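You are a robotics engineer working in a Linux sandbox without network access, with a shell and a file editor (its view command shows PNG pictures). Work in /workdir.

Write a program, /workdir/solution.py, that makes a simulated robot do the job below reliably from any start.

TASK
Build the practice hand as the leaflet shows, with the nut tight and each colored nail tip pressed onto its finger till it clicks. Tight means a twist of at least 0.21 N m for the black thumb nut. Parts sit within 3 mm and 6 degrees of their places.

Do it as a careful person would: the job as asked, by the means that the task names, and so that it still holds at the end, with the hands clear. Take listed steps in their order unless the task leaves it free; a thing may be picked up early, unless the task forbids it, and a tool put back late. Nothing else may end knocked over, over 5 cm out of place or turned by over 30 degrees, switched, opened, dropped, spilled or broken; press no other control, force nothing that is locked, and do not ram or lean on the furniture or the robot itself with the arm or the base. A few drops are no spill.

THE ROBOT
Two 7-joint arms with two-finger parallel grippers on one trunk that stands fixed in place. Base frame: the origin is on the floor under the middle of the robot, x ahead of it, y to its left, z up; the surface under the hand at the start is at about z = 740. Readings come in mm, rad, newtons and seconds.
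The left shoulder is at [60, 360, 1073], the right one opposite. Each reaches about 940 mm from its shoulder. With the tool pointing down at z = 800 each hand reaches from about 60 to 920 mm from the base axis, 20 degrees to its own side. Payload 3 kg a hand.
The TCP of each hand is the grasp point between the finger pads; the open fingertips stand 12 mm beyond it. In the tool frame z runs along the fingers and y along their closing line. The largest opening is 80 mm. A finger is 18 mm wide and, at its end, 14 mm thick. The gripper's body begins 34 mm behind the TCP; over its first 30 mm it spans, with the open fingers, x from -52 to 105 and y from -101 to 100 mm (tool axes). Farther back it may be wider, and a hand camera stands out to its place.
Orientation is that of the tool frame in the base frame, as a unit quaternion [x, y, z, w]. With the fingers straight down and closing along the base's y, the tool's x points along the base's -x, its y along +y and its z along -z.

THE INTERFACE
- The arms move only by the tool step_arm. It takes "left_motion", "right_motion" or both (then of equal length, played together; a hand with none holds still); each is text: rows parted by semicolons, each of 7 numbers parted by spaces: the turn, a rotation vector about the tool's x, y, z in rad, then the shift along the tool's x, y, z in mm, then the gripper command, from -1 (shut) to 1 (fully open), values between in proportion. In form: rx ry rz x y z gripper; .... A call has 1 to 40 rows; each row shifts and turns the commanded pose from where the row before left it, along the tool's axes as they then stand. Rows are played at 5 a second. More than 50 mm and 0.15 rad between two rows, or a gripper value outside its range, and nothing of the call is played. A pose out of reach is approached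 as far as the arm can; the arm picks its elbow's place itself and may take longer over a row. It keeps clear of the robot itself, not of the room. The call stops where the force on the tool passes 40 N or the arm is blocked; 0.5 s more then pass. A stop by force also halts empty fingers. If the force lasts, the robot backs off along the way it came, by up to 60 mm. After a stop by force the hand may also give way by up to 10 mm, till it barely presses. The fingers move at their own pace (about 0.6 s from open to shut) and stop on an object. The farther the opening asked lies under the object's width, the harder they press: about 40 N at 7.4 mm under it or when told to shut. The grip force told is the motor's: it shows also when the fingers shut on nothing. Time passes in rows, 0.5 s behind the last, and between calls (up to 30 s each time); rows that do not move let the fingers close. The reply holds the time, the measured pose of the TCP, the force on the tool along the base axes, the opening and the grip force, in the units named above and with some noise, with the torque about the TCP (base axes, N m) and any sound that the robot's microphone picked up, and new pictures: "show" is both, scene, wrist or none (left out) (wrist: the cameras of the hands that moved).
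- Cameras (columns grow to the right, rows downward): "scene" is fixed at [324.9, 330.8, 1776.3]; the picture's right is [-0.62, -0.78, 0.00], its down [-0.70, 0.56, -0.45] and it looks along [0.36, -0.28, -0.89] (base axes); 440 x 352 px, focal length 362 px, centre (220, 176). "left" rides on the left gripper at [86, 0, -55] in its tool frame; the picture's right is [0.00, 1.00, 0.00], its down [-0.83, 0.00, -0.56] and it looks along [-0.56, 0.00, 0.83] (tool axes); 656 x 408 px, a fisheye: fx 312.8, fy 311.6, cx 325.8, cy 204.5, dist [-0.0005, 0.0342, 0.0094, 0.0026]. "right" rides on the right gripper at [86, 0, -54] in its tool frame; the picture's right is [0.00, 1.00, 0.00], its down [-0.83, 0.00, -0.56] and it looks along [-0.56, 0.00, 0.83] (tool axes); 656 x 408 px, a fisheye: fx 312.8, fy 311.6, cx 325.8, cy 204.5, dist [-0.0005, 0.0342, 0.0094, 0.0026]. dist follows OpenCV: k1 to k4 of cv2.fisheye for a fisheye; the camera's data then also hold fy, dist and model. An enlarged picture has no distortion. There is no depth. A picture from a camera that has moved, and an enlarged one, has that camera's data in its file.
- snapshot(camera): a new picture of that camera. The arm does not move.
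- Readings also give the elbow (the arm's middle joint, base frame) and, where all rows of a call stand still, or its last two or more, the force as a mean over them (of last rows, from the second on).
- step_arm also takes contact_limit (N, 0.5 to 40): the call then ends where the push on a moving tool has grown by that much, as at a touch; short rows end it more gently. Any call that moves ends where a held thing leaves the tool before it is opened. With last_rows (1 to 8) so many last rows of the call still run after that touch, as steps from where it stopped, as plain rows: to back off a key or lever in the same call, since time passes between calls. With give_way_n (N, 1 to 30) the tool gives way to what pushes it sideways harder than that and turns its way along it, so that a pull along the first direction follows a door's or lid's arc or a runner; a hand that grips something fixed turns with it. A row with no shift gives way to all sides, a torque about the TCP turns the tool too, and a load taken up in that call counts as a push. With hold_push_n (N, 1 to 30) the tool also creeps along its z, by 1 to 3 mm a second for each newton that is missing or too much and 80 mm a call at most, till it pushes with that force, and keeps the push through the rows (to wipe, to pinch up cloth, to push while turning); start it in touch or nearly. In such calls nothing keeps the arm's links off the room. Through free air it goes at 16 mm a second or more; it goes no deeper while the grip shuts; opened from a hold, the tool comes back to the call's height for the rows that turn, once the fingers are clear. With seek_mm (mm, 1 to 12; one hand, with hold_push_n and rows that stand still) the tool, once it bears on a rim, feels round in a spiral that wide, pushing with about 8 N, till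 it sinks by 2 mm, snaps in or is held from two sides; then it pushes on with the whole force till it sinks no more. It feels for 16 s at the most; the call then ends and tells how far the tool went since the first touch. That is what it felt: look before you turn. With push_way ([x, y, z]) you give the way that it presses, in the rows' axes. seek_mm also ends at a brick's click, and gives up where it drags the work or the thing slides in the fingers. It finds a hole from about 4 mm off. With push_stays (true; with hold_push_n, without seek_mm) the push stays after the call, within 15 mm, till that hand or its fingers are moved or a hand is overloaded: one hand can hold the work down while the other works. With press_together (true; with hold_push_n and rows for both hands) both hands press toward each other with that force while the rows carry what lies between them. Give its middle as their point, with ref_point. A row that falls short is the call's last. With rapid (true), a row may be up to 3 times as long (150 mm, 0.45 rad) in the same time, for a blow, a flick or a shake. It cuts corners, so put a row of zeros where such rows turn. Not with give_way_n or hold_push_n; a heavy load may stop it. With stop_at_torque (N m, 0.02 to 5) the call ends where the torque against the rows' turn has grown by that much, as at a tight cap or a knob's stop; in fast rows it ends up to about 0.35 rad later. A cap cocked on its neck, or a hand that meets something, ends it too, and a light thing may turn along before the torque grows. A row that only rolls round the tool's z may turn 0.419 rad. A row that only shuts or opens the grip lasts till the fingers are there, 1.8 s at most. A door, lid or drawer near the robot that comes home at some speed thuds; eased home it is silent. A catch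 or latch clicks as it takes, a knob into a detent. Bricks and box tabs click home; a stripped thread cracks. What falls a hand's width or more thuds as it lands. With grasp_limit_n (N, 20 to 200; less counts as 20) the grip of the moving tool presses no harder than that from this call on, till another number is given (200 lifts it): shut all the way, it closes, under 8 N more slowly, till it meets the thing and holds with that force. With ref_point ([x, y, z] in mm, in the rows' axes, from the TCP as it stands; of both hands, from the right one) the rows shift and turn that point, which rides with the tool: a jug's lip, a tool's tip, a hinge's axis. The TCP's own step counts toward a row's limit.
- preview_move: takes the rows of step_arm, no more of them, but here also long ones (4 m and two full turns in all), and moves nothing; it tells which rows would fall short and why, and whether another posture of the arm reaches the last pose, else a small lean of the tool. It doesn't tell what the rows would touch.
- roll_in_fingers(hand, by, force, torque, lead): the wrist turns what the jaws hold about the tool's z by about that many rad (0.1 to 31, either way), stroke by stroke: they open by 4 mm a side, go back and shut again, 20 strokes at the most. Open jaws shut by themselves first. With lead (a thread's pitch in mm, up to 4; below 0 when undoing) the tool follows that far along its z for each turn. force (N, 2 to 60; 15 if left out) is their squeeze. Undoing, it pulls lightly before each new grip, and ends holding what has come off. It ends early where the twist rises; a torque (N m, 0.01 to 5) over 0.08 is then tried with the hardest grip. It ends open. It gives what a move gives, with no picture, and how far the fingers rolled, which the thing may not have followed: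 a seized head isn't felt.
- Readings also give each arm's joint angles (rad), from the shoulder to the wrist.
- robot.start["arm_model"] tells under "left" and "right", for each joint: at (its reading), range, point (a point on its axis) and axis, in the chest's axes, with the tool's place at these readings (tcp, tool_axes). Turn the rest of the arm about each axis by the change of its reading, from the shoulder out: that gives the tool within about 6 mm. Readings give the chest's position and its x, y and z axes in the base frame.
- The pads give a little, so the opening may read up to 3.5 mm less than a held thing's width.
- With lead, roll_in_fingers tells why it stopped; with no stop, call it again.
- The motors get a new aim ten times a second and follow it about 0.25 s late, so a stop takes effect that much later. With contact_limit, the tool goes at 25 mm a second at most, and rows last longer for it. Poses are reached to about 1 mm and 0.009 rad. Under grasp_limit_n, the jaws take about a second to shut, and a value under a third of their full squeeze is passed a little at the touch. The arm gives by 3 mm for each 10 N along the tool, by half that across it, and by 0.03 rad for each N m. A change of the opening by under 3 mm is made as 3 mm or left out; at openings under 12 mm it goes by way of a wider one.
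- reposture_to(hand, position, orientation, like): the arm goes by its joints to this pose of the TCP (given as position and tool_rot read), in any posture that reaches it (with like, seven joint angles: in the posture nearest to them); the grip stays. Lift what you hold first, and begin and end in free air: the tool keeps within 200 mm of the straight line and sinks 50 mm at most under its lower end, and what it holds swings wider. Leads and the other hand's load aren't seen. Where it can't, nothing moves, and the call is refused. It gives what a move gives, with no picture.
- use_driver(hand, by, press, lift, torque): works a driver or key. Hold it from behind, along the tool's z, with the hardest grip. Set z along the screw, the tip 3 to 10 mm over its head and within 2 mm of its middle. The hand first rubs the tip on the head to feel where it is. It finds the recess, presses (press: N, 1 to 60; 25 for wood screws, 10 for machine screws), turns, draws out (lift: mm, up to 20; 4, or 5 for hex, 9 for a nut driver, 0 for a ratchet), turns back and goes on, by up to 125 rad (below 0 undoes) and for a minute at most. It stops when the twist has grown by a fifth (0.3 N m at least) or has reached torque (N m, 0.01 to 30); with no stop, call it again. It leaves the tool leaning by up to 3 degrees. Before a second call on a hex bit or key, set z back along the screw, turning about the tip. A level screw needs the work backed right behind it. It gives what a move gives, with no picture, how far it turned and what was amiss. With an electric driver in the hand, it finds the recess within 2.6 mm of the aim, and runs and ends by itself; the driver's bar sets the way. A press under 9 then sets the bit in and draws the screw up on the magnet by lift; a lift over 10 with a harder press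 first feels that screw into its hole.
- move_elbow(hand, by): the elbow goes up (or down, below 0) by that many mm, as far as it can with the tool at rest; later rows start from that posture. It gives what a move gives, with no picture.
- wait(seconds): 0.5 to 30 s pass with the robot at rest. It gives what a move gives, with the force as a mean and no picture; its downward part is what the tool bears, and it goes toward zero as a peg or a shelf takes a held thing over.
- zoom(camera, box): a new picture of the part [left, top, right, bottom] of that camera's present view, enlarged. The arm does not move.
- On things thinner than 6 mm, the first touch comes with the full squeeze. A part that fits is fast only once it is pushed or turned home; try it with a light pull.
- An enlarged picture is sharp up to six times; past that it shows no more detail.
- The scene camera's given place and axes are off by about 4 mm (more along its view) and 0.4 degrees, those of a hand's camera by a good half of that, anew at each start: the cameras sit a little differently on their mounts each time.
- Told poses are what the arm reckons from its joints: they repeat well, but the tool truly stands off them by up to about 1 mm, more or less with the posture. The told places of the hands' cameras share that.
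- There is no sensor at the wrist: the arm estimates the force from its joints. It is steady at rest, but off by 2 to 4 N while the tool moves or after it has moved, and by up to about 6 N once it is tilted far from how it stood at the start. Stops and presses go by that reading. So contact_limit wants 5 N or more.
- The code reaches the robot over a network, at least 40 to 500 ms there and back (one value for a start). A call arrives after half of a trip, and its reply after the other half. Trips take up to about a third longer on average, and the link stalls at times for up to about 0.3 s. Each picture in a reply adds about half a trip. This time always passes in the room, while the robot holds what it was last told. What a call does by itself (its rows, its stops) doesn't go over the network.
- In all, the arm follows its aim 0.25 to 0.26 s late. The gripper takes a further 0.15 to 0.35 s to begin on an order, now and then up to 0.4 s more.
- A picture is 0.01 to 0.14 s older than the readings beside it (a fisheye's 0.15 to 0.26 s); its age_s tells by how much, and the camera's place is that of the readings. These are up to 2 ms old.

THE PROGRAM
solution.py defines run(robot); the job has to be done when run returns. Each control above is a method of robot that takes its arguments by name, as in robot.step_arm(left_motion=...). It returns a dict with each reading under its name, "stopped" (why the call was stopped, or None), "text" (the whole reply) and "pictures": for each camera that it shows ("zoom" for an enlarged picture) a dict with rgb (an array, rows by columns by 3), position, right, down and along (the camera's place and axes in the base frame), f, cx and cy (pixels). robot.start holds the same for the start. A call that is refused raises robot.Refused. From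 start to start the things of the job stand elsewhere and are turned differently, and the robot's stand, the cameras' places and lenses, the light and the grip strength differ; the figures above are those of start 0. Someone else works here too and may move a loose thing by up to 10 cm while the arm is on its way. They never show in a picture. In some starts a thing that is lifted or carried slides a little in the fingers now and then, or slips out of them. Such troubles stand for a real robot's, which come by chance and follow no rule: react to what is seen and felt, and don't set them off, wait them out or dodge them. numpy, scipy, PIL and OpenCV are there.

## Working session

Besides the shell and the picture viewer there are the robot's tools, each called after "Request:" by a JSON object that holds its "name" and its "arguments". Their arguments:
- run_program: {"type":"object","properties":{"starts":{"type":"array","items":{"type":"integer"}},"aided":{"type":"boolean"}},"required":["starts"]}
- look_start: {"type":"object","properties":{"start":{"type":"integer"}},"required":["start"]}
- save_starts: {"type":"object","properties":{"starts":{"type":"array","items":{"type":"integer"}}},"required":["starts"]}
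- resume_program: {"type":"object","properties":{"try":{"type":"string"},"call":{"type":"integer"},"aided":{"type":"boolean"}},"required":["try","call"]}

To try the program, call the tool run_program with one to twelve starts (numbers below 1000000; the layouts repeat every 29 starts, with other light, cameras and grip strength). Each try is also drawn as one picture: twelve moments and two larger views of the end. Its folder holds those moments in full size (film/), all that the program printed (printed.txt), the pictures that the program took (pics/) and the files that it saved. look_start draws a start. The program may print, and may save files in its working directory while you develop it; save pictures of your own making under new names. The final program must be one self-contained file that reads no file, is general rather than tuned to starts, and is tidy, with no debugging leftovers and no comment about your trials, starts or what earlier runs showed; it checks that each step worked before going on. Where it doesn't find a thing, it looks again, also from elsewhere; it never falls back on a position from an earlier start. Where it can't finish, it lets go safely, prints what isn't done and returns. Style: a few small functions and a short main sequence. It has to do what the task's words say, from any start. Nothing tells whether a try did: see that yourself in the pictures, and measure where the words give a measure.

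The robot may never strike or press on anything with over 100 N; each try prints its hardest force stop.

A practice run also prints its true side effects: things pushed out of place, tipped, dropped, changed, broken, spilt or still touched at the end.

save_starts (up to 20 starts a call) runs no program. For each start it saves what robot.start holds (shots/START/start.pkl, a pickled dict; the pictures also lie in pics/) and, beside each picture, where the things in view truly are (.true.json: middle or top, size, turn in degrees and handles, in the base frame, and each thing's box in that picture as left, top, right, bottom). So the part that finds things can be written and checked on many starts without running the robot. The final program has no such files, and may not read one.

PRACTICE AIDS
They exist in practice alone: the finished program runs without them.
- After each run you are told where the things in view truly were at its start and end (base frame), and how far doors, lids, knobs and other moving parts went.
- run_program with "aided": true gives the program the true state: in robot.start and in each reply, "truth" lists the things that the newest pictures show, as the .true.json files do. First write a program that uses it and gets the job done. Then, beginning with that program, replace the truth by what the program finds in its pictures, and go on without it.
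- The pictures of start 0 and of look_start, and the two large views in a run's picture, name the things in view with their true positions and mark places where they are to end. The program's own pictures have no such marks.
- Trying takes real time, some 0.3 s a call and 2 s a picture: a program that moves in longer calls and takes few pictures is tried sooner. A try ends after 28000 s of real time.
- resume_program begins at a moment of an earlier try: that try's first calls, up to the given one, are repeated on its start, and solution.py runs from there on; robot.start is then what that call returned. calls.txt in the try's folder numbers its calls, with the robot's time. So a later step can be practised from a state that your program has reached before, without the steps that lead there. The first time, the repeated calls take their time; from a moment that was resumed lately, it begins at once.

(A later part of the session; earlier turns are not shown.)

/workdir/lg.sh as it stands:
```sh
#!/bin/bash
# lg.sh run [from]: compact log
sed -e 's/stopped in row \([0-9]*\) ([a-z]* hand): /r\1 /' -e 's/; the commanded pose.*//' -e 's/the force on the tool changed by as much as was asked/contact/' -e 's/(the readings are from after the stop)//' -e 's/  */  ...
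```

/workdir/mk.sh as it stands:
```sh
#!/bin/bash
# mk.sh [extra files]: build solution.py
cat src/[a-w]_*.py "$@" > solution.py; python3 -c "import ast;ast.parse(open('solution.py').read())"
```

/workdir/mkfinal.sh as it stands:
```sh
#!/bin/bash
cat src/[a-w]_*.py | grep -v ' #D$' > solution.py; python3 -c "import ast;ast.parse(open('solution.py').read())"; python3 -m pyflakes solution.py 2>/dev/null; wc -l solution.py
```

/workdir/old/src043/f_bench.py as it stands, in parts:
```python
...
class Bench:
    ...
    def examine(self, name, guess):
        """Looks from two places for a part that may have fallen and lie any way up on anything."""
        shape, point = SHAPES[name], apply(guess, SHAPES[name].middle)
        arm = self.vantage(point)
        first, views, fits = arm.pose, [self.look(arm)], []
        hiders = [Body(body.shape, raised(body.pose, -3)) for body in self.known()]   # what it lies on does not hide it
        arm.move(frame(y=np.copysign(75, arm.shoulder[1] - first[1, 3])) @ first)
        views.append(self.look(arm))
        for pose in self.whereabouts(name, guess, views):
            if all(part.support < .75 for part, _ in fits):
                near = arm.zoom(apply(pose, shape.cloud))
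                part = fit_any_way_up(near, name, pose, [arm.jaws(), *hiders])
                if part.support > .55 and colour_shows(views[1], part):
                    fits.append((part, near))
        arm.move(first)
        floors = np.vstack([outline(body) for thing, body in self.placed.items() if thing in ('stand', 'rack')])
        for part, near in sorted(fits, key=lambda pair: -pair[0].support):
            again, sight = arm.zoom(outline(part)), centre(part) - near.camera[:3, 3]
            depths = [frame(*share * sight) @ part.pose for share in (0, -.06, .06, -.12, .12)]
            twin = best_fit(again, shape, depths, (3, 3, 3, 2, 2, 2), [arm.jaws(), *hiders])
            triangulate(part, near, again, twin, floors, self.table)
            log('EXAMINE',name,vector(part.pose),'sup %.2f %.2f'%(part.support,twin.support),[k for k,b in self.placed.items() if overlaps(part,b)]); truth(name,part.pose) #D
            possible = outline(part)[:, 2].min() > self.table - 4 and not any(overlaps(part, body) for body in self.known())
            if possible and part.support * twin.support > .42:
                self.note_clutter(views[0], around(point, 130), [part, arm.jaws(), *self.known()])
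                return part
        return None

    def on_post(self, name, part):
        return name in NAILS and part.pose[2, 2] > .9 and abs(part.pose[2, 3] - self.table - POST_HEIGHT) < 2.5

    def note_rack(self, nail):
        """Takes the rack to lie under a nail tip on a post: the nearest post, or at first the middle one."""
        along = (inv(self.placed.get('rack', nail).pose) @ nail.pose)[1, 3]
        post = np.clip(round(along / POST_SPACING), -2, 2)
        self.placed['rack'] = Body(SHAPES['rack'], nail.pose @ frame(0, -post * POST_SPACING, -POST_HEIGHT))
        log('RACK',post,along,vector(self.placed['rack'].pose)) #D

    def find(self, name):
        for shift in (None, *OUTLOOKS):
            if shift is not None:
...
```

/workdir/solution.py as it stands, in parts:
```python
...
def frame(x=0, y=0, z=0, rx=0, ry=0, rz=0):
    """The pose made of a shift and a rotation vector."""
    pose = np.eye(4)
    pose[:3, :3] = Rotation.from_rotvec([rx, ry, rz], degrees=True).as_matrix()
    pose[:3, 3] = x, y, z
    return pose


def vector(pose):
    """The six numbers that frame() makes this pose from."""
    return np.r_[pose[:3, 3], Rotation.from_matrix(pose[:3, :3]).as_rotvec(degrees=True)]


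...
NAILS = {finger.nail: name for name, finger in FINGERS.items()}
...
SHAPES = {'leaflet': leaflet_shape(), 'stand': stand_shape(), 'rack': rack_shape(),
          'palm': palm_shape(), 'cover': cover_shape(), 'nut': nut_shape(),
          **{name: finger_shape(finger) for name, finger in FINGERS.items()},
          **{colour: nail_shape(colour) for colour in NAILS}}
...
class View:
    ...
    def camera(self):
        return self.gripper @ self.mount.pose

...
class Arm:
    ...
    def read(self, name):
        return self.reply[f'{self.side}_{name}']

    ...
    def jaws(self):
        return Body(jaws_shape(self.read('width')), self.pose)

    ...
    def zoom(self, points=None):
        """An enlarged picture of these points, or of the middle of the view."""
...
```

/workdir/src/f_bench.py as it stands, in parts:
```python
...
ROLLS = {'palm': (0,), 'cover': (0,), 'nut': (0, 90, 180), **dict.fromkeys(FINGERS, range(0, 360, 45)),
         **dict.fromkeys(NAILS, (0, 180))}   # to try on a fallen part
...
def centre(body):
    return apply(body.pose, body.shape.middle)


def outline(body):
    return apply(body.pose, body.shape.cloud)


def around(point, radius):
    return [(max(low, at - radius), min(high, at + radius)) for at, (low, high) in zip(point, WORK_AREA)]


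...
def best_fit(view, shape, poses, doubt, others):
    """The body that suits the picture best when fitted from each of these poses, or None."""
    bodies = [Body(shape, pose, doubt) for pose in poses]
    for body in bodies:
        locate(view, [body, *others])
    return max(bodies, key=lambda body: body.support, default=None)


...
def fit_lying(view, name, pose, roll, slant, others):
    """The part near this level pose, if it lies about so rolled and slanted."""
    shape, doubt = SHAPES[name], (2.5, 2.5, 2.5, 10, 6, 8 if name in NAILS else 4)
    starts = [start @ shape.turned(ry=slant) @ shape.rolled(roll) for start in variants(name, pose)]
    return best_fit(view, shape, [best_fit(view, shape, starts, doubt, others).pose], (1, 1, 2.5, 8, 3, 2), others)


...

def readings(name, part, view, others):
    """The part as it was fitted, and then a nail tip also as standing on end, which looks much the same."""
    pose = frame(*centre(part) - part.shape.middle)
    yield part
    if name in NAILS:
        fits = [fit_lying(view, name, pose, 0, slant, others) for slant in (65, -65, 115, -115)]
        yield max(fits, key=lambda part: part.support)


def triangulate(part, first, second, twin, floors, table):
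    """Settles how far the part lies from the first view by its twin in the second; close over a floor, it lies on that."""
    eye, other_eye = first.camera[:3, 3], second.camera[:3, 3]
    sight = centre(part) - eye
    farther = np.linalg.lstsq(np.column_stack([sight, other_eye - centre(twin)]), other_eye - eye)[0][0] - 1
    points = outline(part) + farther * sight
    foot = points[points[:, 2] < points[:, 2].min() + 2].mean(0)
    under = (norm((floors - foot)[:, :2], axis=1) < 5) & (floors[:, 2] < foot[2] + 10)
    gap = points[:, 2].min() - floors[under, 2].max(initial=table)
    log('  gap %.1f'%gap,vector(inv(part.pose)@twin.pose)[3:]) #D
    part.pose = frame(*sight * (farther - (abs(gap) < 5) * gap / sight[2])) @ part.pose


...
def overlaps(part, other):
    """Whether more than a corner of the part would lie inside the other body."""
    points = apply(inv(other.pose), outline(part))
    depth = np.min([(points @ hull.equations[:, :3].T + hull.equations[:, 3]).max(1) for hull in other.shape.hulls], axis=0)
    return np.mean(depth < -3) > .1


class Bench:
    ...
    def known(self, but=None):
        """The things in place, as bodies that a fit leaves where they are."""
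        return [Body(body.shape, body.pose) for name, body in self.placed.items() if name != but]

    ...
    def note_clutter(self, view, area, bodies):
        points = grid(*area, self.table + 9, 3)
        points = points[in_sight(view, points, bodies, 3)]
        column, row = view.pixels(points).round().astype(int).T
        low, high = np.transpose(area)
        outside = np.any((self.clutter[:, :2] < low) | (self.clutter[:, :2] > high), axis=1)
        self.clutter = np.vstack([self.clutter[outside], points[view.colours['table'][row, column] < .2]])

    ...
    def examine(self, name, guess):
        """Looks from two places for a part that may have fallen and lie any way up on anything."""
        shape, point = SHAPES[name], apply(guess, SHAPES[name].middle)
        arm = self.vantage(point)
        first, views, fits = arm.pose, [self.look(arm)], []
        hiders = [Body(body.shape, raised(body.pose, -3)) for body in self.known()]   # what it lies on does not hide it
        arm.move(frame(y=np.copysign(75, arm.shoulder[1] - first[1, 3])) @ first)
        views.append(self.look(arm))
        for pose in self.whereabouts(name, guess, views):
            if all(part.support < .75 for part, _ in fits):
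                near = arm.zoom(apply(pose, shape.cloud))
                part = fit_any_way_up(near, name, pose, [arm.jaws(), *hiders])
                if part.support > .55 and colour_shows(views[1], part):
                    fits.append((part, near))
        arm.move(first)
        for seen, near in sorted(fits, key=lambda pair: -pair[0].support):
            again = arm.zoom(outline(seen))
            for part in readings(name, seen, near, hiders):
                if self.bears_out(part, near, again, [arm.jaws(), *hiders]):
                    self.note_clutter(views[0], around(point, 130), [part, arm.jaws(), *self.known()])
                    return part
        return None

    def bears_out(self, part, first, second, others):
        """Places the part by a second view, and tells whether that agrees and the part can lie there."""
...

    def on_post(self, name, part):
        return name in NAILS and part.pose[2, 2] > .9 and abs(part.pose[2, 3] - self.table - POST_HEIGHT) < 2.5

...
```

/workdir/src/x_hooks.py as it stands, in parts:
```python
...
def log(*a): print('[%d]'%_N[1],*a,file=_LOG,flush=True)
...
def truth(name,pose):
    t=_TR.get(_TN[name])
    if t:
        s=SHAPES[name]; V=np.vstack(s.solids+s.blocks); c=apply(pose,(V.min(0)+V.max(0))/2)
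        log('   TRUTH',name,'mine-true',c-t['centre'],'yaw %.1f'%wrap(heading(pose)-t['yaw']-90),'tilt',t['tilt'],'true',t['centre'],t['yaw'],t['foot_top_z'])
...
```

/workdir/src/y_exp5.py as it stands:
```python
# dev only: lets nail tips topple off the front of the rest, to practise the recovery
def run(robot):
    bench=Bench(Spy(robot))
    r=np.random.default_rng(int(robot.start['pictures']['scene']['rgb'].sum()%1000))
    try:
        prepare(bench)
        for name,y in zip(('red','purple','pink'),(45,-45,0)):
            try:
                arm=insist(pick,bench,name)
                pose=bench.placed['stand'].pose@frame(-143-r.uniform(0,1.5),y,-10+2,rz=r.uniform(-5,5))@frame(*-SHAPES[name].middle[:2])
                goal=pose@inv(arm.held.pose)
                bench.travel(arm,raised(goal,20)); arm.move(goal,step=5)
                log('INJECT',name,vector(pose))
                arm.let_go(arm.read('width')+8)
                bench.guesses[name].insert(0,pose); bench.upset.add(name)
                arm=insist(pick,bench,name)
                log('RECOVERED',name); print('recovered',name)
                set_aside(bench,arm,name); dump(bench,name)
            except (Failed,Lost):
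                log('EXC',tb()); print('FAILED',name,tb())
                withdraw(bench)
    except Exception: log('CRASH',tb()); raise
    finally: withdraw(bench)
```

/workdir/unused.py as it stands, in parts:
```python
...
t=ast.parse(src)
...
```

```bash
cd /workdir && python3 - <<'EOF'
p='/workdir/src/f_bench.py'
s=open(p).read()
i=s.index("def readings(name, part, view, others):"); j=s.index("def triangulate(")
s=s[:i]+'''def leaning_fits(view, name, middle, others):
    """A nail tip at this place fitted as leaning or on end, either way up: to one eye all these look much the same."""
    pose = frame(*middle - SHAPES[name].middle)
    return [fit_lying(view, name, pose, roll, slant, others) for roll, slant in product(ROLLS[name], (25, -25, 65, -65))]


'''+s[j:]
i=s.index("        for seen, near in sorted(fits"); j=s.index("    def on_post(self, name, part):")
s=s[:i]+'''        for part, near in sorted(fits, key=lambda pair: -pair[0].support):
            middle, again, others = centre(part), arm.zoom(outline(part)), [arm.jaws(), *hiders]
            merits = {part: self.agreement(part, near, again, others)}
            if name in NAILS and merits[part] < .95:
                for rival in leaning_fits(near, name, middle, hiders):
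                    merits[rival] = self.agreement(rival, near, again, others) - .03
            part = max(merits, key=merits.get)
            log('EXAMINE',name,vector(part.pose),np.array(list(merits.values()))); truth(name,part.pose) #D
            if merits[part] > .42:
                self.note_clutter(views[0], around(point, 130), [part, *others])
                return part
        return None

    def agreement(self, part, first, second, others):
        """Places the part by a second view, and tells how well both views suit it; 0 if it cannot lie there."""
        sight = centre(part) - first.camera[:3, 3]
        depths = [frame(*share * sight) @ part.pose for share in (0, -.06, .06, -.12, .12)]
        twin = best_fit(second, part.shape, depths, (3, 3, 3, 2, 2, 2), others)
        floors = np.vstack([outline(body) for name, body in self.placed.items() if name in ('stand', 'rack')])
        triangulate(part, first, second, twin, floors, self.table)
        possible = outline(part)[:, 2].min() > self.table - 4 and not any(overlaps(part, body) for body in self.known())
        return part.support * twin.support * possible

'''+s[j:]
s=s.replace("self.note_clutter(views[0], around(point, 130), [part, *others])\n                return part\n        return None\n\n    def agreement","self.note_clutter(views[0], around(point, 130), [part, arm.jaws(), *self.known()])\n                return part\n        return None\n\n    def agreement")
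open(p,'w').write(s)
p='/workdir/src/y_exp5.py'
s=open(p).read()
s=s.replace("zip(('red','purple','pink'),(45,-45,0))","zip(('red','purple'),(45,-45))")
open(p,'w').write(s)
EOF
sed -n '/def examine/,/def on_post/p' src/f_bench.py; grep -n "class Body" -B2 -A10 src/*.py | head -30; ./mk.sh src/x_hooks.py src/y_exp5.py; python3 -m pyflakes solution.py | head
```

```text
    def examine(self, name, guess):
        """Looks from two places for a part that may have fallen and lie any way up on anything."""
        shape, point = SHAPES[name], apply(guess, SHAPES[name].middle)
        arm = self.vantage(point)
        first, views, fits = arm.pose, [self.look(arm)], []
        hiders = [Body(body.shape, raised(body.pose, -3)) for body in self.known()]   # what it lies on does not hide it
        arm.move(frame(y=np.copysign(75, arm.shoulder[1] - first[1, 3])) @ first)
        views.append(self.look(arm))
        for pose in self.whereabouts(name, guess, views):
            if all(part.support < .75 for part, _ in fits):
                near = arm.zoom(apply(pose, shape.cloud))
                part = fit_any_way_up(near, name, pose, [arm.jaws(), *hiders])
                if part.support > .55 and colour_shows(views[1], part):
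                    fits.append((part, near))
        arm.move(first)
        for part, near in sorted(fits, key=lambda pair: -pair[0].support):
            middle, again, others = centre(part), arm.zoom(outline(part)), [arm.jaws(), *hiders]
            merits = {part: self.agreement(part, near, again, others)}
            if name in NAILS and merits[part] < .95:
                for rival in leaning_fits(near, name, middle, hiders):
                    merits[rival] = self.agreement(rival, near, again, others) - .03
            part = max(merits, key=merits.get)
            log('EXAMINE',name,vector(part.pose),np.array(list(merits.values()))); truth(name,part.pose) #D
            if merits[part] > .42:
                self.note_clutter(views[0], around(point, 130), [part, arm.jaws(), *self.known()])
                return part
        return None

    def agreement(self, part, first, second, others):
        """Places the part by a second view, and tells how well both views suit it; 0 if it cannot lie there."""
        sight = centre(part) - first.camera[:3, 3]
        depths = [frame(*share * sight) @ part.pose for share in (0, -.06, .06, -.12, .12)]
        twin = best_fit(second, part.shape, depths, (3, 3, 3, 2, 2, 2), others)
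        floors = np.vstack([outline(body) for name, body in self.placed.items() if name in ('stand', 'rack')])
        triangulate(part, first, second, twin, floors, self.table)
        possible = outline(part)[:, 2].min() > self.table - 4 and not any(overlaps(part, body) for body in self.known())
        return part.support * twin.support * possible

    def on_post(self, name, part):
src/c_fit.py-4-
src/c_fit.py-5-@dataclass(eq=False)
src/c_fit.py:6:class Body:
src/c_fit.py-7-    shape: Shape
src/c_fit.py-8-    pose: np.ndarray
src/c_fit.py-9-    doubt: tuple = (0,) * 6   # how far the pose may be off, along and about its own axes
src/c_fit.py-10-    support: float = 0        # share of its edges that the last fit found in the pictures
src/c_fit.py-11-
src/c_fit.py-12-
src/c_fit.py-13-class View:
src/c_fit.py-14-    """A picture from a hand's camera, which sits on the gripper as the body `mount` says."""
src/c_fit.py-15-
src/c_fit.py-16-    def __init__(self, picture, tcp, mount):
python3.13: No module named pyflakes
```

```bash
cd /workdir && python3 - <<'EOF'
p='/workdir/src/f_bench.py'
s=open(p).read()
a='''    return [fit_lying(view, name, pose, roll, slant, others) for roll, slant in product(ROLLS[name], (25, -25, 65, -65))]
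'''
b='''    fits = [fit_lying(view, name, pose, roll, slant, others) for roll, slant in product(ROLLS[name], (25, -25, 65, -65))]
    return [part for part in fits if abs(part.pose[2, 2]) < .98]
'''
assert a in s; open(p,'w').write(s.replace(a,b))
EOF
./mk.sh src/x_hooks.py src/y_exp5.py
```

```text
(no output)
```

Request:
{"name": "run_program", "arguments": {"starts": [126,125,122], "aided": true}}

```text
start 126: the program ran to its end; ended at 412 s after 172 calls; force stops 1, the hardest at 40 N; side effects: none; picture: runs/046_start126/film.png
truly, at the start (base frame, mm): practice hand palm middle [498.0, 152.0, 749.0], turned -96.0 degrees; practice hand cover middle [632.0, 358.0, 746.0], turned 167.0 degrees; practice thumb middle [661.0, -223.0, 749.0], turned 146.0 degrees; practice index finger middle [446.0, -338.0, 749.0], turned -103.0 degrees; practice middle finger middle [587.0, -279.0, 749.0], turned -21.0 degrees; practice ring finger middle [535.0, -172.0, 749.0], turned -107.0 degrees; practice little finger middle [773.0, -237.0, 749.0], turned -98.0 degrees; black thumb nut middle [679.0, 141.0, 748.0], turned 73.0 degrees; teal nail tip middle [802.0, 104.0, 762.0], turned -90.0 degrees; red nail tip middle [801.0, 239.0, 762.0], turned -90.0 degrees; pink nail tip middle [801.0, 149.0, 762.0], turned -90.0 degrees; purple nail tip middle [802.0, 59.0, 762.0], turned -90.0 degrees; orange nail tip middle [801.0, 194.0, 762.0], turned -90.0 degrees; nail tip holder middle [803.0, 149.0, 751.0], turned -90.0 degrees
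truly, at the end (base frame, mm): practice hand palm middle [498.0, 152.0, 749.0], turned -96.0 degrees; practice hand cover middle [632.0, 358.0, 746.0], turned 167.0 degrees; practice thumb middle [661.0, -223.0, 749.0], turned 146.0 degrees; practice index finger middle [446.0, -338.0, 749.0], turned -103.0 degrees; practice middle finger middle [587.0, -279.0, 749.0], turned -21.0 degrees; practice ring finger middle [535.0, -172.0, 749.0], turned -107.0 degrees; practice little finger middle [773.0, -237.0, 749.0], turned -98.0 degrees; black thumb nut middle [679.0, 141.0, 748.0], turned 73.0 degrees; teal nail tip middle [802.0, 104.0, 762.0], turned -90.0 degrees; red nail tip middle [441.0, -14.0, 744.0], turned -90.0 degrees; pink nail tip middle [801.0, 149.0, 762.0], turned -90.0 degrees; purple nail tip middle [441.0, -72.0, 744.0], turned -91.0 degrees; orange nail tip middle [801.0, 194.0, 762.0], turned -90.0 degrees
recovered red
purple: the jaws did not get it; looking for it again
purple: the jaws did not get it; looking for it again
recovered purple

start 125: the program ran to its end; ended at 1497 s after 458 calls; force stops 2, the hardest at 42 N; side effects: none; picture: runs/046_start125/film.png
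truly, at the start (base frame, mm): practice hand palm middle [500.0, 156.0, 749.0], turned 34.0 degrees; practice hand cover middle [464.0, 300.0, 746.0], turned -21.0 degrees; practice thumb middle [467.0, -228.0, 749.0], turned 14.0 degrees; practice index finger middle [640.0, -466.0, 749.0], turned -96.0 degrees; practice middle finger middle [750.0, -168.0, 749.0], turned 14.0 degrees; practice ring finger middle [722.0, -285.0, 749.0], turned 42.0 degrees; practice little finger middle [510.0, -394.0, 749.0], turned -111.0 degrees; black thumb nut middle [626.0, 89.0, 748.0], turned 68.0 degrees; teal nail tip middle [750.0, 152.0, 762.0], turned -99.0 degrees; red nail tip middle [771.0, 286.0, 762.0], turned -99.0 degrees; pink nail tip middle [757.0, 197.0, 762.0], turned -99.0 degrees; purple nail tip middle [744.0, 108.0, 762.0], turned -99.0 degrees; orange nail tip middle [764.0, 241.0, 762.0], turned -99.0 degrees; nail tip holder middle [759.0, 196.0, 751.0], turned -99.0 degrees; leaflet middle [905.0, -161.0, 873.0], turned -90.0 degrees
truly, at the end (base frame, mm): practice hand palm middle [500.0, 156.0, 749.0], turned 34.0 degrees; practice hand cover middle [464.0, 300.0, 746.0], turned -21.0 degrees; practice thumb middle [467.0, -228.0, 749.0], turned 14.0 degrees; practice index finger middle [640.0, -466.0, 749.0], turned -96.0 degrees; practice middle finger middle [612.0, -274.0, 749.0], turned 1.0 degrees; practice ring finger middle [722.0, -285.0, 749.0], turned 42.0 degrees; practice little finger middle [510.0, -394.0, 749.0], turned -111.0 degrees; black thumb nut middle [626.0, 89.0, 748.0], turned 68.0 degrees; teal nail tip middle [750.0, 152.0, 762.0], turned -99.0 degrees; red nail tip middle [496.0, -36.0, 749.0], turned -90.0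 degrees; pink nail tip middle [757.0, 196.0, 762.0], turned -99.0 degrees; purple nail tip middle [441.0, -102.0, 744.0], turned -90.0 degrees; orange nail tip middle [764.0, 241.0, 762.0], turned -99.0 degrees
red: the jaws did not get it; looking for it again
FAILED red Failed('there is no way to take it') @ run:1672 > insist:1545 > pick:1368
purple: the jaws did not get it; looking for it again
purple: the jaws did not get it; looking for it again
recovered purple

start 122: the program ran to its end; ended at 548 s after 216 calls; force stops 0; side effects: none; picture: runs/046_start122/film.png
truly, at the start (base frame, mm): practice hand palm middle [847.0, 301.0, 749.0], turned -90.0 degrees; practice hand cover middle [620.0, 372.0, 746.0], turned -56.0 degrees; practice thumb middle [798.0, 111.0, 749.0], turned 46.0 degrees; practice index finger middle [473.0, -44.0, 749.0], turned -62.0 degrees; practice middle finger middle [554.0, -340.0, 749.0], turned 143.0 degrees; practice ring finger middle [588.0, -206.0, 749.0], turned -124.0 degrees; practice little finger middle [786.0, -133.0, 749.0], turned 76.0 degrees; black thumb nut middle [749.0, 438.0, 748.0], turned 171.0 degrees; teal nail tip middle [736.0, 234.0, 762.0], turned -97.0 degrees; red nail tip middle [753.0, 368.0, 762.0], turned -97.0 degrees; pink nail tip middle [741.0, 278.0, 762.0], turned -97.0 degrees; purple nail tip middle [730.0, 189.0, 762.0], turned -97.0 degrees; orange nail tip middle [747.0, 323.0, 762.0], turned -97.0 degrees; nail tip holder middle [743.0, 278.0, 751.0], turned -97.0 degrees
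truly, at the end (base frame, mm): practice hand palm middle [847.0, 301.0, 749.0], turned -90.0 degrees; practice hand cover middle [620.0, 372.0, 746.0], turned -56.0 degrees; practice thumb middle [612.0, 215.0, 749.0], turned -30.0 degrees; practice index finger middle [473.0, -44.0, 749.0], turned -62.0 degrees; practice middle finger middle [554.0, -340.0, 749.0], turned 143.0 degrees; practice ring finger middle [588.0, -206.0, 749.0], turned -124.0 degrees; practice little finger middle [786.0, -133.0, 749.0], turned 76.0 degrees; black thumb nut middle [749.0, 438.0, 748.0], turned 171.0 degrees; teal nail tip middle [736.0, 234.0, 762.0], turned -97.0 degrees; red nail tip middle [499.0, 43.0, 744.0], turned -90.0 degrees; pink nail tip middle [741.0, 278.0, 762.0], turned -97.0 degrees; purple nail tip middle [499.0, -130.0, 744.0], turned -60.0 degrees; orange nail tip middle [747.0, 323.0, 762.0], turned -97.0 degrees
recovered red
recovered purple
```

```bash
cd /workdir; for s in 126 125; do echo == $s; ./lg.sh 046_start$s | grep -E "INJECT|FAILED|DRAG|EXC|TRANSFER|HAND|force on|EXAMINE|RECOV|touch|LOST|TRUTH" | cut -c1-150 | head -50; done
```

```text
== 126
[24] TRUTH red mine-true [-1.57 0.02 0.13] yaw 0.4 tilt 0 true [801.0, 239.0, 762.0] -90.0 [758.0, 765.0]
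[29] INJECT red [503.49 4.96 753.97 0.03 0. -0.98]
[38] EXAMINE red [500.1 5.72 747.91 -0.75 -23.04 1.27] [ 0.86 0.82 0.89 -0.03 -0.03 0.55 0.71 -0.03 -0.03]
[38] TRUTH red mine-true [-1.35 0.6 0.9 ] yaw 0.3 tilt 23 true [494.0, 5.0, 748.0] -89.0 [740.0, 757.0]
[38] TRANSFER red left roll 0 grip [ -8.27 -0. 12.46 9.42 -0. 179.75] there [-0. 0. 0. -0. 0. -0.] open 30
[43] TRUTH red mine-true [-0.03 -0.23 1.59] yaw -0.1 tilt 23 true [494.0, 5.0, 748.0] -89.0 [740.0, 757.0]
[56] EXAMINE red [444.58 15.35 739.94 0. 0. -1.35] [0.99]
[56] TRUTH red mine-true [-0.89 0.51 -0.23] yaw 0.7 tilt 0 true [439.0, 15.0, 744.0] -92.0 [740.0, 747.0]
[61] TRUTH red mine-true [-1.15 -0.49 0.14] yaw 0.5 tilt 0 true [439.0, 15.0, 744.0] -92.0 [740.0, 747.0]
[63] RECOVERED red
[75] TRUTH purple mine-true [-1.34 0.04 0.02] yaw 0.4 tilt 0 true [802.0, 59.0, 762.0] -90.0 [758.0, 765.0]
[80] INJECT purple [503.36 -84.68 753.93 0.03 0. 2.29]
[90] EXAMINE purple [503.18 -87.2 748.45 -8.02 -24.42 -1.55] [ 0. 0.94 0.52 0.84 0.58 0.8 -0.03 0.74]
[90] TRUTH purple mine-true [-1.28 0.32 0.22] yaw -1.6 tilt 26 true [497.0, -87.0, 749.0] -90.0 [740.0, 758.0]
[96] TRUTH purple mine-true [-2.4 0.51 0.63] yaw -2.5 tilt 26 true [497.0, -87.0, 749.0] -90.0 [740.0, 758.0]
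[100] LOST purple the jaws did not get it
[108] EXAMINE purple [503.39 -89.7 748.42 -8.23 -24.36 -0.64] [ 0.89 -0.03 0.91 -0.03 0.9 0.42 0.69 0.4 0.8 ]
[108] TRUTH purple mine-true [-1.08 0.71 0.2 ] yaw -1.7 tilt 26 true [497.0, -90.0, 749.0] -89.0 [740.0, 758.0]
[114] TRUTH purple mine-true [-2.33 0.89 0.53] yaw -2.4 tilt 26 true [497.0, -90.0, 749.0] -89.0 [740.0, 758.0]
[115] left {} t 262.6 [495.2, -86.7, 766.2] F [-0.3, 0.6, 1.3] w 4.2 STOP r1 the force on the tool passed its limit at 40 N 
[117] LOST purple the jaws did not get it
[125] EXAMINE purple [503.96 -91.42 747.05 4.49 -20.38 6.31] [ 0. 0.9 -0.03 -0.03 -0.03 0.74 -0.03 -0.03]
[125] TRUTH purple mine-true [-0.38 -0.39 -0.65] yaw 2.4 tilt 26 true [497.0, -92.0, 749.0] -86.0 [740.0, 759.0]
[125] DRAG purple left press 2 pose [489.62 -92.38 765.4 0. 0. 0. ] way [-40. 0. 0.] margin 3.3
[128] touch [ 0.28 -0.32 1. ]
[138] EXAMINE purple [504.62 -90.54 745.72 6.71 -16.28 7.26] [ 0.86 -0.03 0.9 0.51 0.82 -0.03 0.73 -0.03 0.59]
[138] TRUTH purple mine-true [ 0.42 0.26 -1.49] yaw 4.3 tilt 26 true [497.0, -92.0, 749.0] -87.0 [740.0, 758.0]
[138] TRANSFER purple left roll 0 grip [-9. 0. 12.5 0. 0. 0. ] there [ 1.43 0.49 4.77 0. -0. -15. ] open 35
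[144] TRUTH purple mine-true [-1.09 -0.61 -0.95] yaw 1.2 tilt 26 true [497.0, -92.0, 749.0] -87.0 [740.0, 758.0]
[159] EXAMINE purple [ 447.49 -101.3 739.94 0. 0. 0.52] [0.99]
[159] TRUTH purple mine-true [-0.98 0.64 -0.23] yaw -0.5 tilt 0 true [442.0, -102.0, 744.0] -89.0 [740.0, 747.0]
[165] TRUTH purple mine-true [-1.75 0.13 0.49] yaw -0.1 tilt 0 true [442.0, -102.0, 744.0] -89.0 [740.0, 747.0]
[167] RECOVERED purple
== 125
[20] TRANSFER middle right roll 0 grip [-13.9 0.53 13.89 14.07 9.37 178.73] there [ 0.47 0.31 2.95 0. -0. 0. ] open 31
[25] TRUTH middle mine-true [ 0.43 -0.38 1.12] yaw 0.0 tilt 0 true [750.0, -168.0, 749.0] 14.0 [740.0, 758.0]
[41] TRUTH red mine-true [-1.08 -0.4 -0.24] yaw 0.3 tilt 0 true [771.0, 286.0, 762.0] -99.0 [758.0, 765.0]
[46] INJECT red [504.22 -44.91 753.78 0.01 -0.05 -0.12]
[56] EXAMINE red [503.2 -43.14 746.36 9.06 -18.3 0.57] [ 0.94 0.88 0.85 -0.03 -0.03 -0.03 0.74 0.42 -0.03]
[56] TRUTH red mine-true [ 0.86 0.36 -1.08] yaw 2.6 tilt 23 true [495.0, -44.0, 749.0] -92.0 [740.0, 757.0]
[62] TRUTH red mine-true [-0.48 -0.14 -0.18] yaw 2.6 tilt 23 true [495.0, -44.0, 749.0] -92.0 [740.0, 757.0]
[64] left {} t 157.3 [493.4, -45.8, 764.4] F [-4.0, -2.3, 4.2] w 7.5 STOP r1 the force on the tool passed its limit at 40 N 
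[66] LOST red the jaws did not get it
[74] EXAMINE red [506.68 -35.96 748.3 10.7 -24.31 1.48] [ 0.67 -0.03 0.9 0.59 0.74 -0.03 0.73 -0.03 0.76]
[74] TRUTH red mine-true [ 1.23 -0.58 -0.94] yaw 3.5 tilt 28 true [498.0, -36.0, 750.0] -92.0 [740.0, 759.0]
[74] DRAG red left press 2 pose [492.22 -36.57 766.31 0. 0. 0. ] way [-40. 0. 0.] margin 3.3
[77] touch [0.88 0.57 1.69]
[87] EXAMINE red [506.67 -36.43 748.16 4.8 -24.14 0.38] [ 0.93 -0.03 0.93 0.57 0.92 -0.03 0.74 -0.03 -0.03]
[87] TRUTH red mine-true [ 1.2 0.33 -0.01] yaw 2.4 tilt 28 true [498.0, -37.0, 749.0] -92.0 [740.0, 759.0]
[87] DRAG red left press 2 pose [492.2 -36.66 766.17 0. 0. 0. ] way [-40. 0. 0.] margin 3.3
[90] touch [ 0.8 -0.84 1.53]
[100] EXAMINE red [507.07 -36.26 747.79 3.49 -22.95 0.65] [ 0.88 -0.03 0.9 0.63 0.83 -0.03 0.71 0.3 0.82]
[100] TRUTH red mine-true [ 1.62 0.51 -0.22] yaw 1.7 tilt 28 true [498.0, -37.0, 749.0] -91.0 [740.0, 759.0]
[100] DRAG red left press 2 pose [492.62 -36.48 765.91 0. 0. 0. ] way [-20. -34.64 0. ] margin 3.3
[103] touch [-0.22 0.08 1.49]
[113] EXAMINE red [507.98 -34.52 745.07 18.2 -11.86 7.67] [ 0.88 0.54 0.88 0.7 0.79 -0.03 0.75 0.5 0.73]
[113] TRUTH red mine-true [ 3.01 1.62 -1.81] yaw 8.8 tilt 27 true [498.0, -38.0, 749.0] -91.0 [740.0, 759.0]
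[113] DRAG red left press 2 pose [494.01 -36.37 764.04 0. 0. 0. ] way [-20. 34.64 0. ] margin 3.3
[116] touch [-0.11 0.37 3.96]
[126] EXAMINE red [505.64 -37.85 749.42 -23.16 -26.32 -6.92] [ 0.71 -0.03 0.89 0.6 0.82 -0.03 0.67 -0.03 0.77]
[126] TRUTH red mine-true [0.31 0.85 0.61] yaw -6.1 tilt 27 true [498.0, -37.0, 749.0] -91.0 [740.0, 759.0]
[126] DRAG red left press 0 pose [508.34 -8.77 769.19 0. 0. -30. ] way [-28. -48.5 0. ] margin 3.3
[129] touch [-0.44 -0.03 0.51]
[130] left {} t 411.7 [506.6, -11.5, 769.2] F [-0.4, 0.7, 0.2] w 0.0 STOP r9 the force on the tool passed its limit at 42 N 
[139] EXAMINE red [506.8 -35.5 747.2 30.67 -15.54 9.81] [0.95]
[139] TRUTH red mine-true [ 1.85 -1.08 -0.57] yaw 11.1 tilt 27 true [498.0, -37.0, 749.0] -91.0 [740.0, 759.0]
[139] DRAG red left press 2 pose [492.85 -38.07 766.54 0. 0. 0. ] way [-20. 34.64 0. ] margin 3.3
[142] touch [ 0.55 -0.83 1.16]
[152] EXAMINE red [ 505.7 -36.47 749.41 -170.5 -4.76 -20.82] [ 0. -0.03 -0.03 0.62 -0.03 0.65 -0.03 -0.03]
[152] TRUTH red mine-true [ 2.32 -0.14 -4.84] yaw -119.0 tilt 27 true [498.0, -36.0, 749.0] -90.0 [740.0, 759.0]
[152] DRAG red left press 2 pose [493.32 -36.15 761.07 0. 0. 0. ] way [-40. 0. 0.] margin 3.3
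[155] touch [0.38 1.35 7.03]
[164] EXAMINE red [507.96 -35.06 745.1 8.7 -14.18 4.56] [ 0.9 -0.03 0.87 0.53 -0.03 -0.03 0.67 0.37 0.74]
[164] TRUTH red mine-true [ 2.79 -0.05 -1.85] yaw 4.6 tilt 27 true [498.0, -36.0, 749.0] -90.0 [740.0, 759.0]
[164] DRAG red left press 2 pose [493.79 -36.04 764.03 0. 0. 0. ] way [-40. 0. 0.] margin 3.3
[167] touch [-0.09 0.34 3.97]
[178] EXAMINE red [507.84 -34.76 744.98 10.91 -13.32 5.07] [ 0.9 -0.03 0.87 0.64 0.87 0.35 0.7 -0.03 0.79]
[178] TRUTH red mine-true [ 2.72 1.07 -1.9 ] yaw 5.1 tilt 27 true [498.0, -37.0, 749.0] -90.0 [740.0, 759.0]
[178] DRAG red left press 2 pose [493.72 -35.92 763.96 0. 0. 0. ] way [-20. 34.64 0. ] margin 3.3
[181] touch [0.38 0.32 4.44]
[191] EXAMINE red [505.07 -35.8 749.59 -10.35 -27.99 -3.08] [ 0.61 -0.03 0.86 -0.03 0.77 -0.03 0.7 -0.03 0.71]
[191] TRUTH red mine-true [0.59 0.97 0.86] yaw -3.2 tilt 27 true [497.0, -36.0, 749.0] -90.0 [740.0, 758.0]
[191] DRAG red left press 2 pose [490.59 -35.02 767.2 0. 0. 0. ] way [-40. 0. 0.] margin 3.3
[194] touch [ 0.31 0.32 -0.4 ]
```

```bash
cd /workdir && ./mkfinal.sh && python3 unused.py && cp solution.py old/final047.py && cp -r src old/src047 && grep -n -E "#D|log\(|truth|pickle|open\(|_name\(" solution.py; awk '{ if (length>m) m=length } END {print m}' solution.py; python3 - <<'EOF'
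import ast,builtins,importlib.util
src=open('/workdir/solution.py').read()
spec=importlib.util.spec_from_file_location('s','/workdir/solution.py'); m=importlib.util.module_from_spec(spec)
import sys; sys.modules['s']=m; spec.loader.exec_module(m)
import symtable
def walk(t):
    for s in t.get_symbols():
        if s.is_global() and s.is_referenced() and not hasattr(m,s.get_name()) and not hasattr(builtins,s.get_name()): print('UNDEFINED',t.get_name(),s.get_name())
    for c in t.get_children(): walk(c)
walk(symtable.symtable(src,'s','exec')); print('names ok')
EOF
```

```text
1555 solution.py
unused def run
unused def __post_init__
unused locals spot {'merit'}
longest line 135
[('fit', 28), ('grasp', 28), ('examine', 26)]
477:    logs = np.log(view.rgb + 2) - np.log(np.median(view.rgb[row, column], axis=0) + 2)
135
UNDEFINED top name
UNDEFINED top finger
UNDEFINED top colour
UNDEFINED top at
names ok
```

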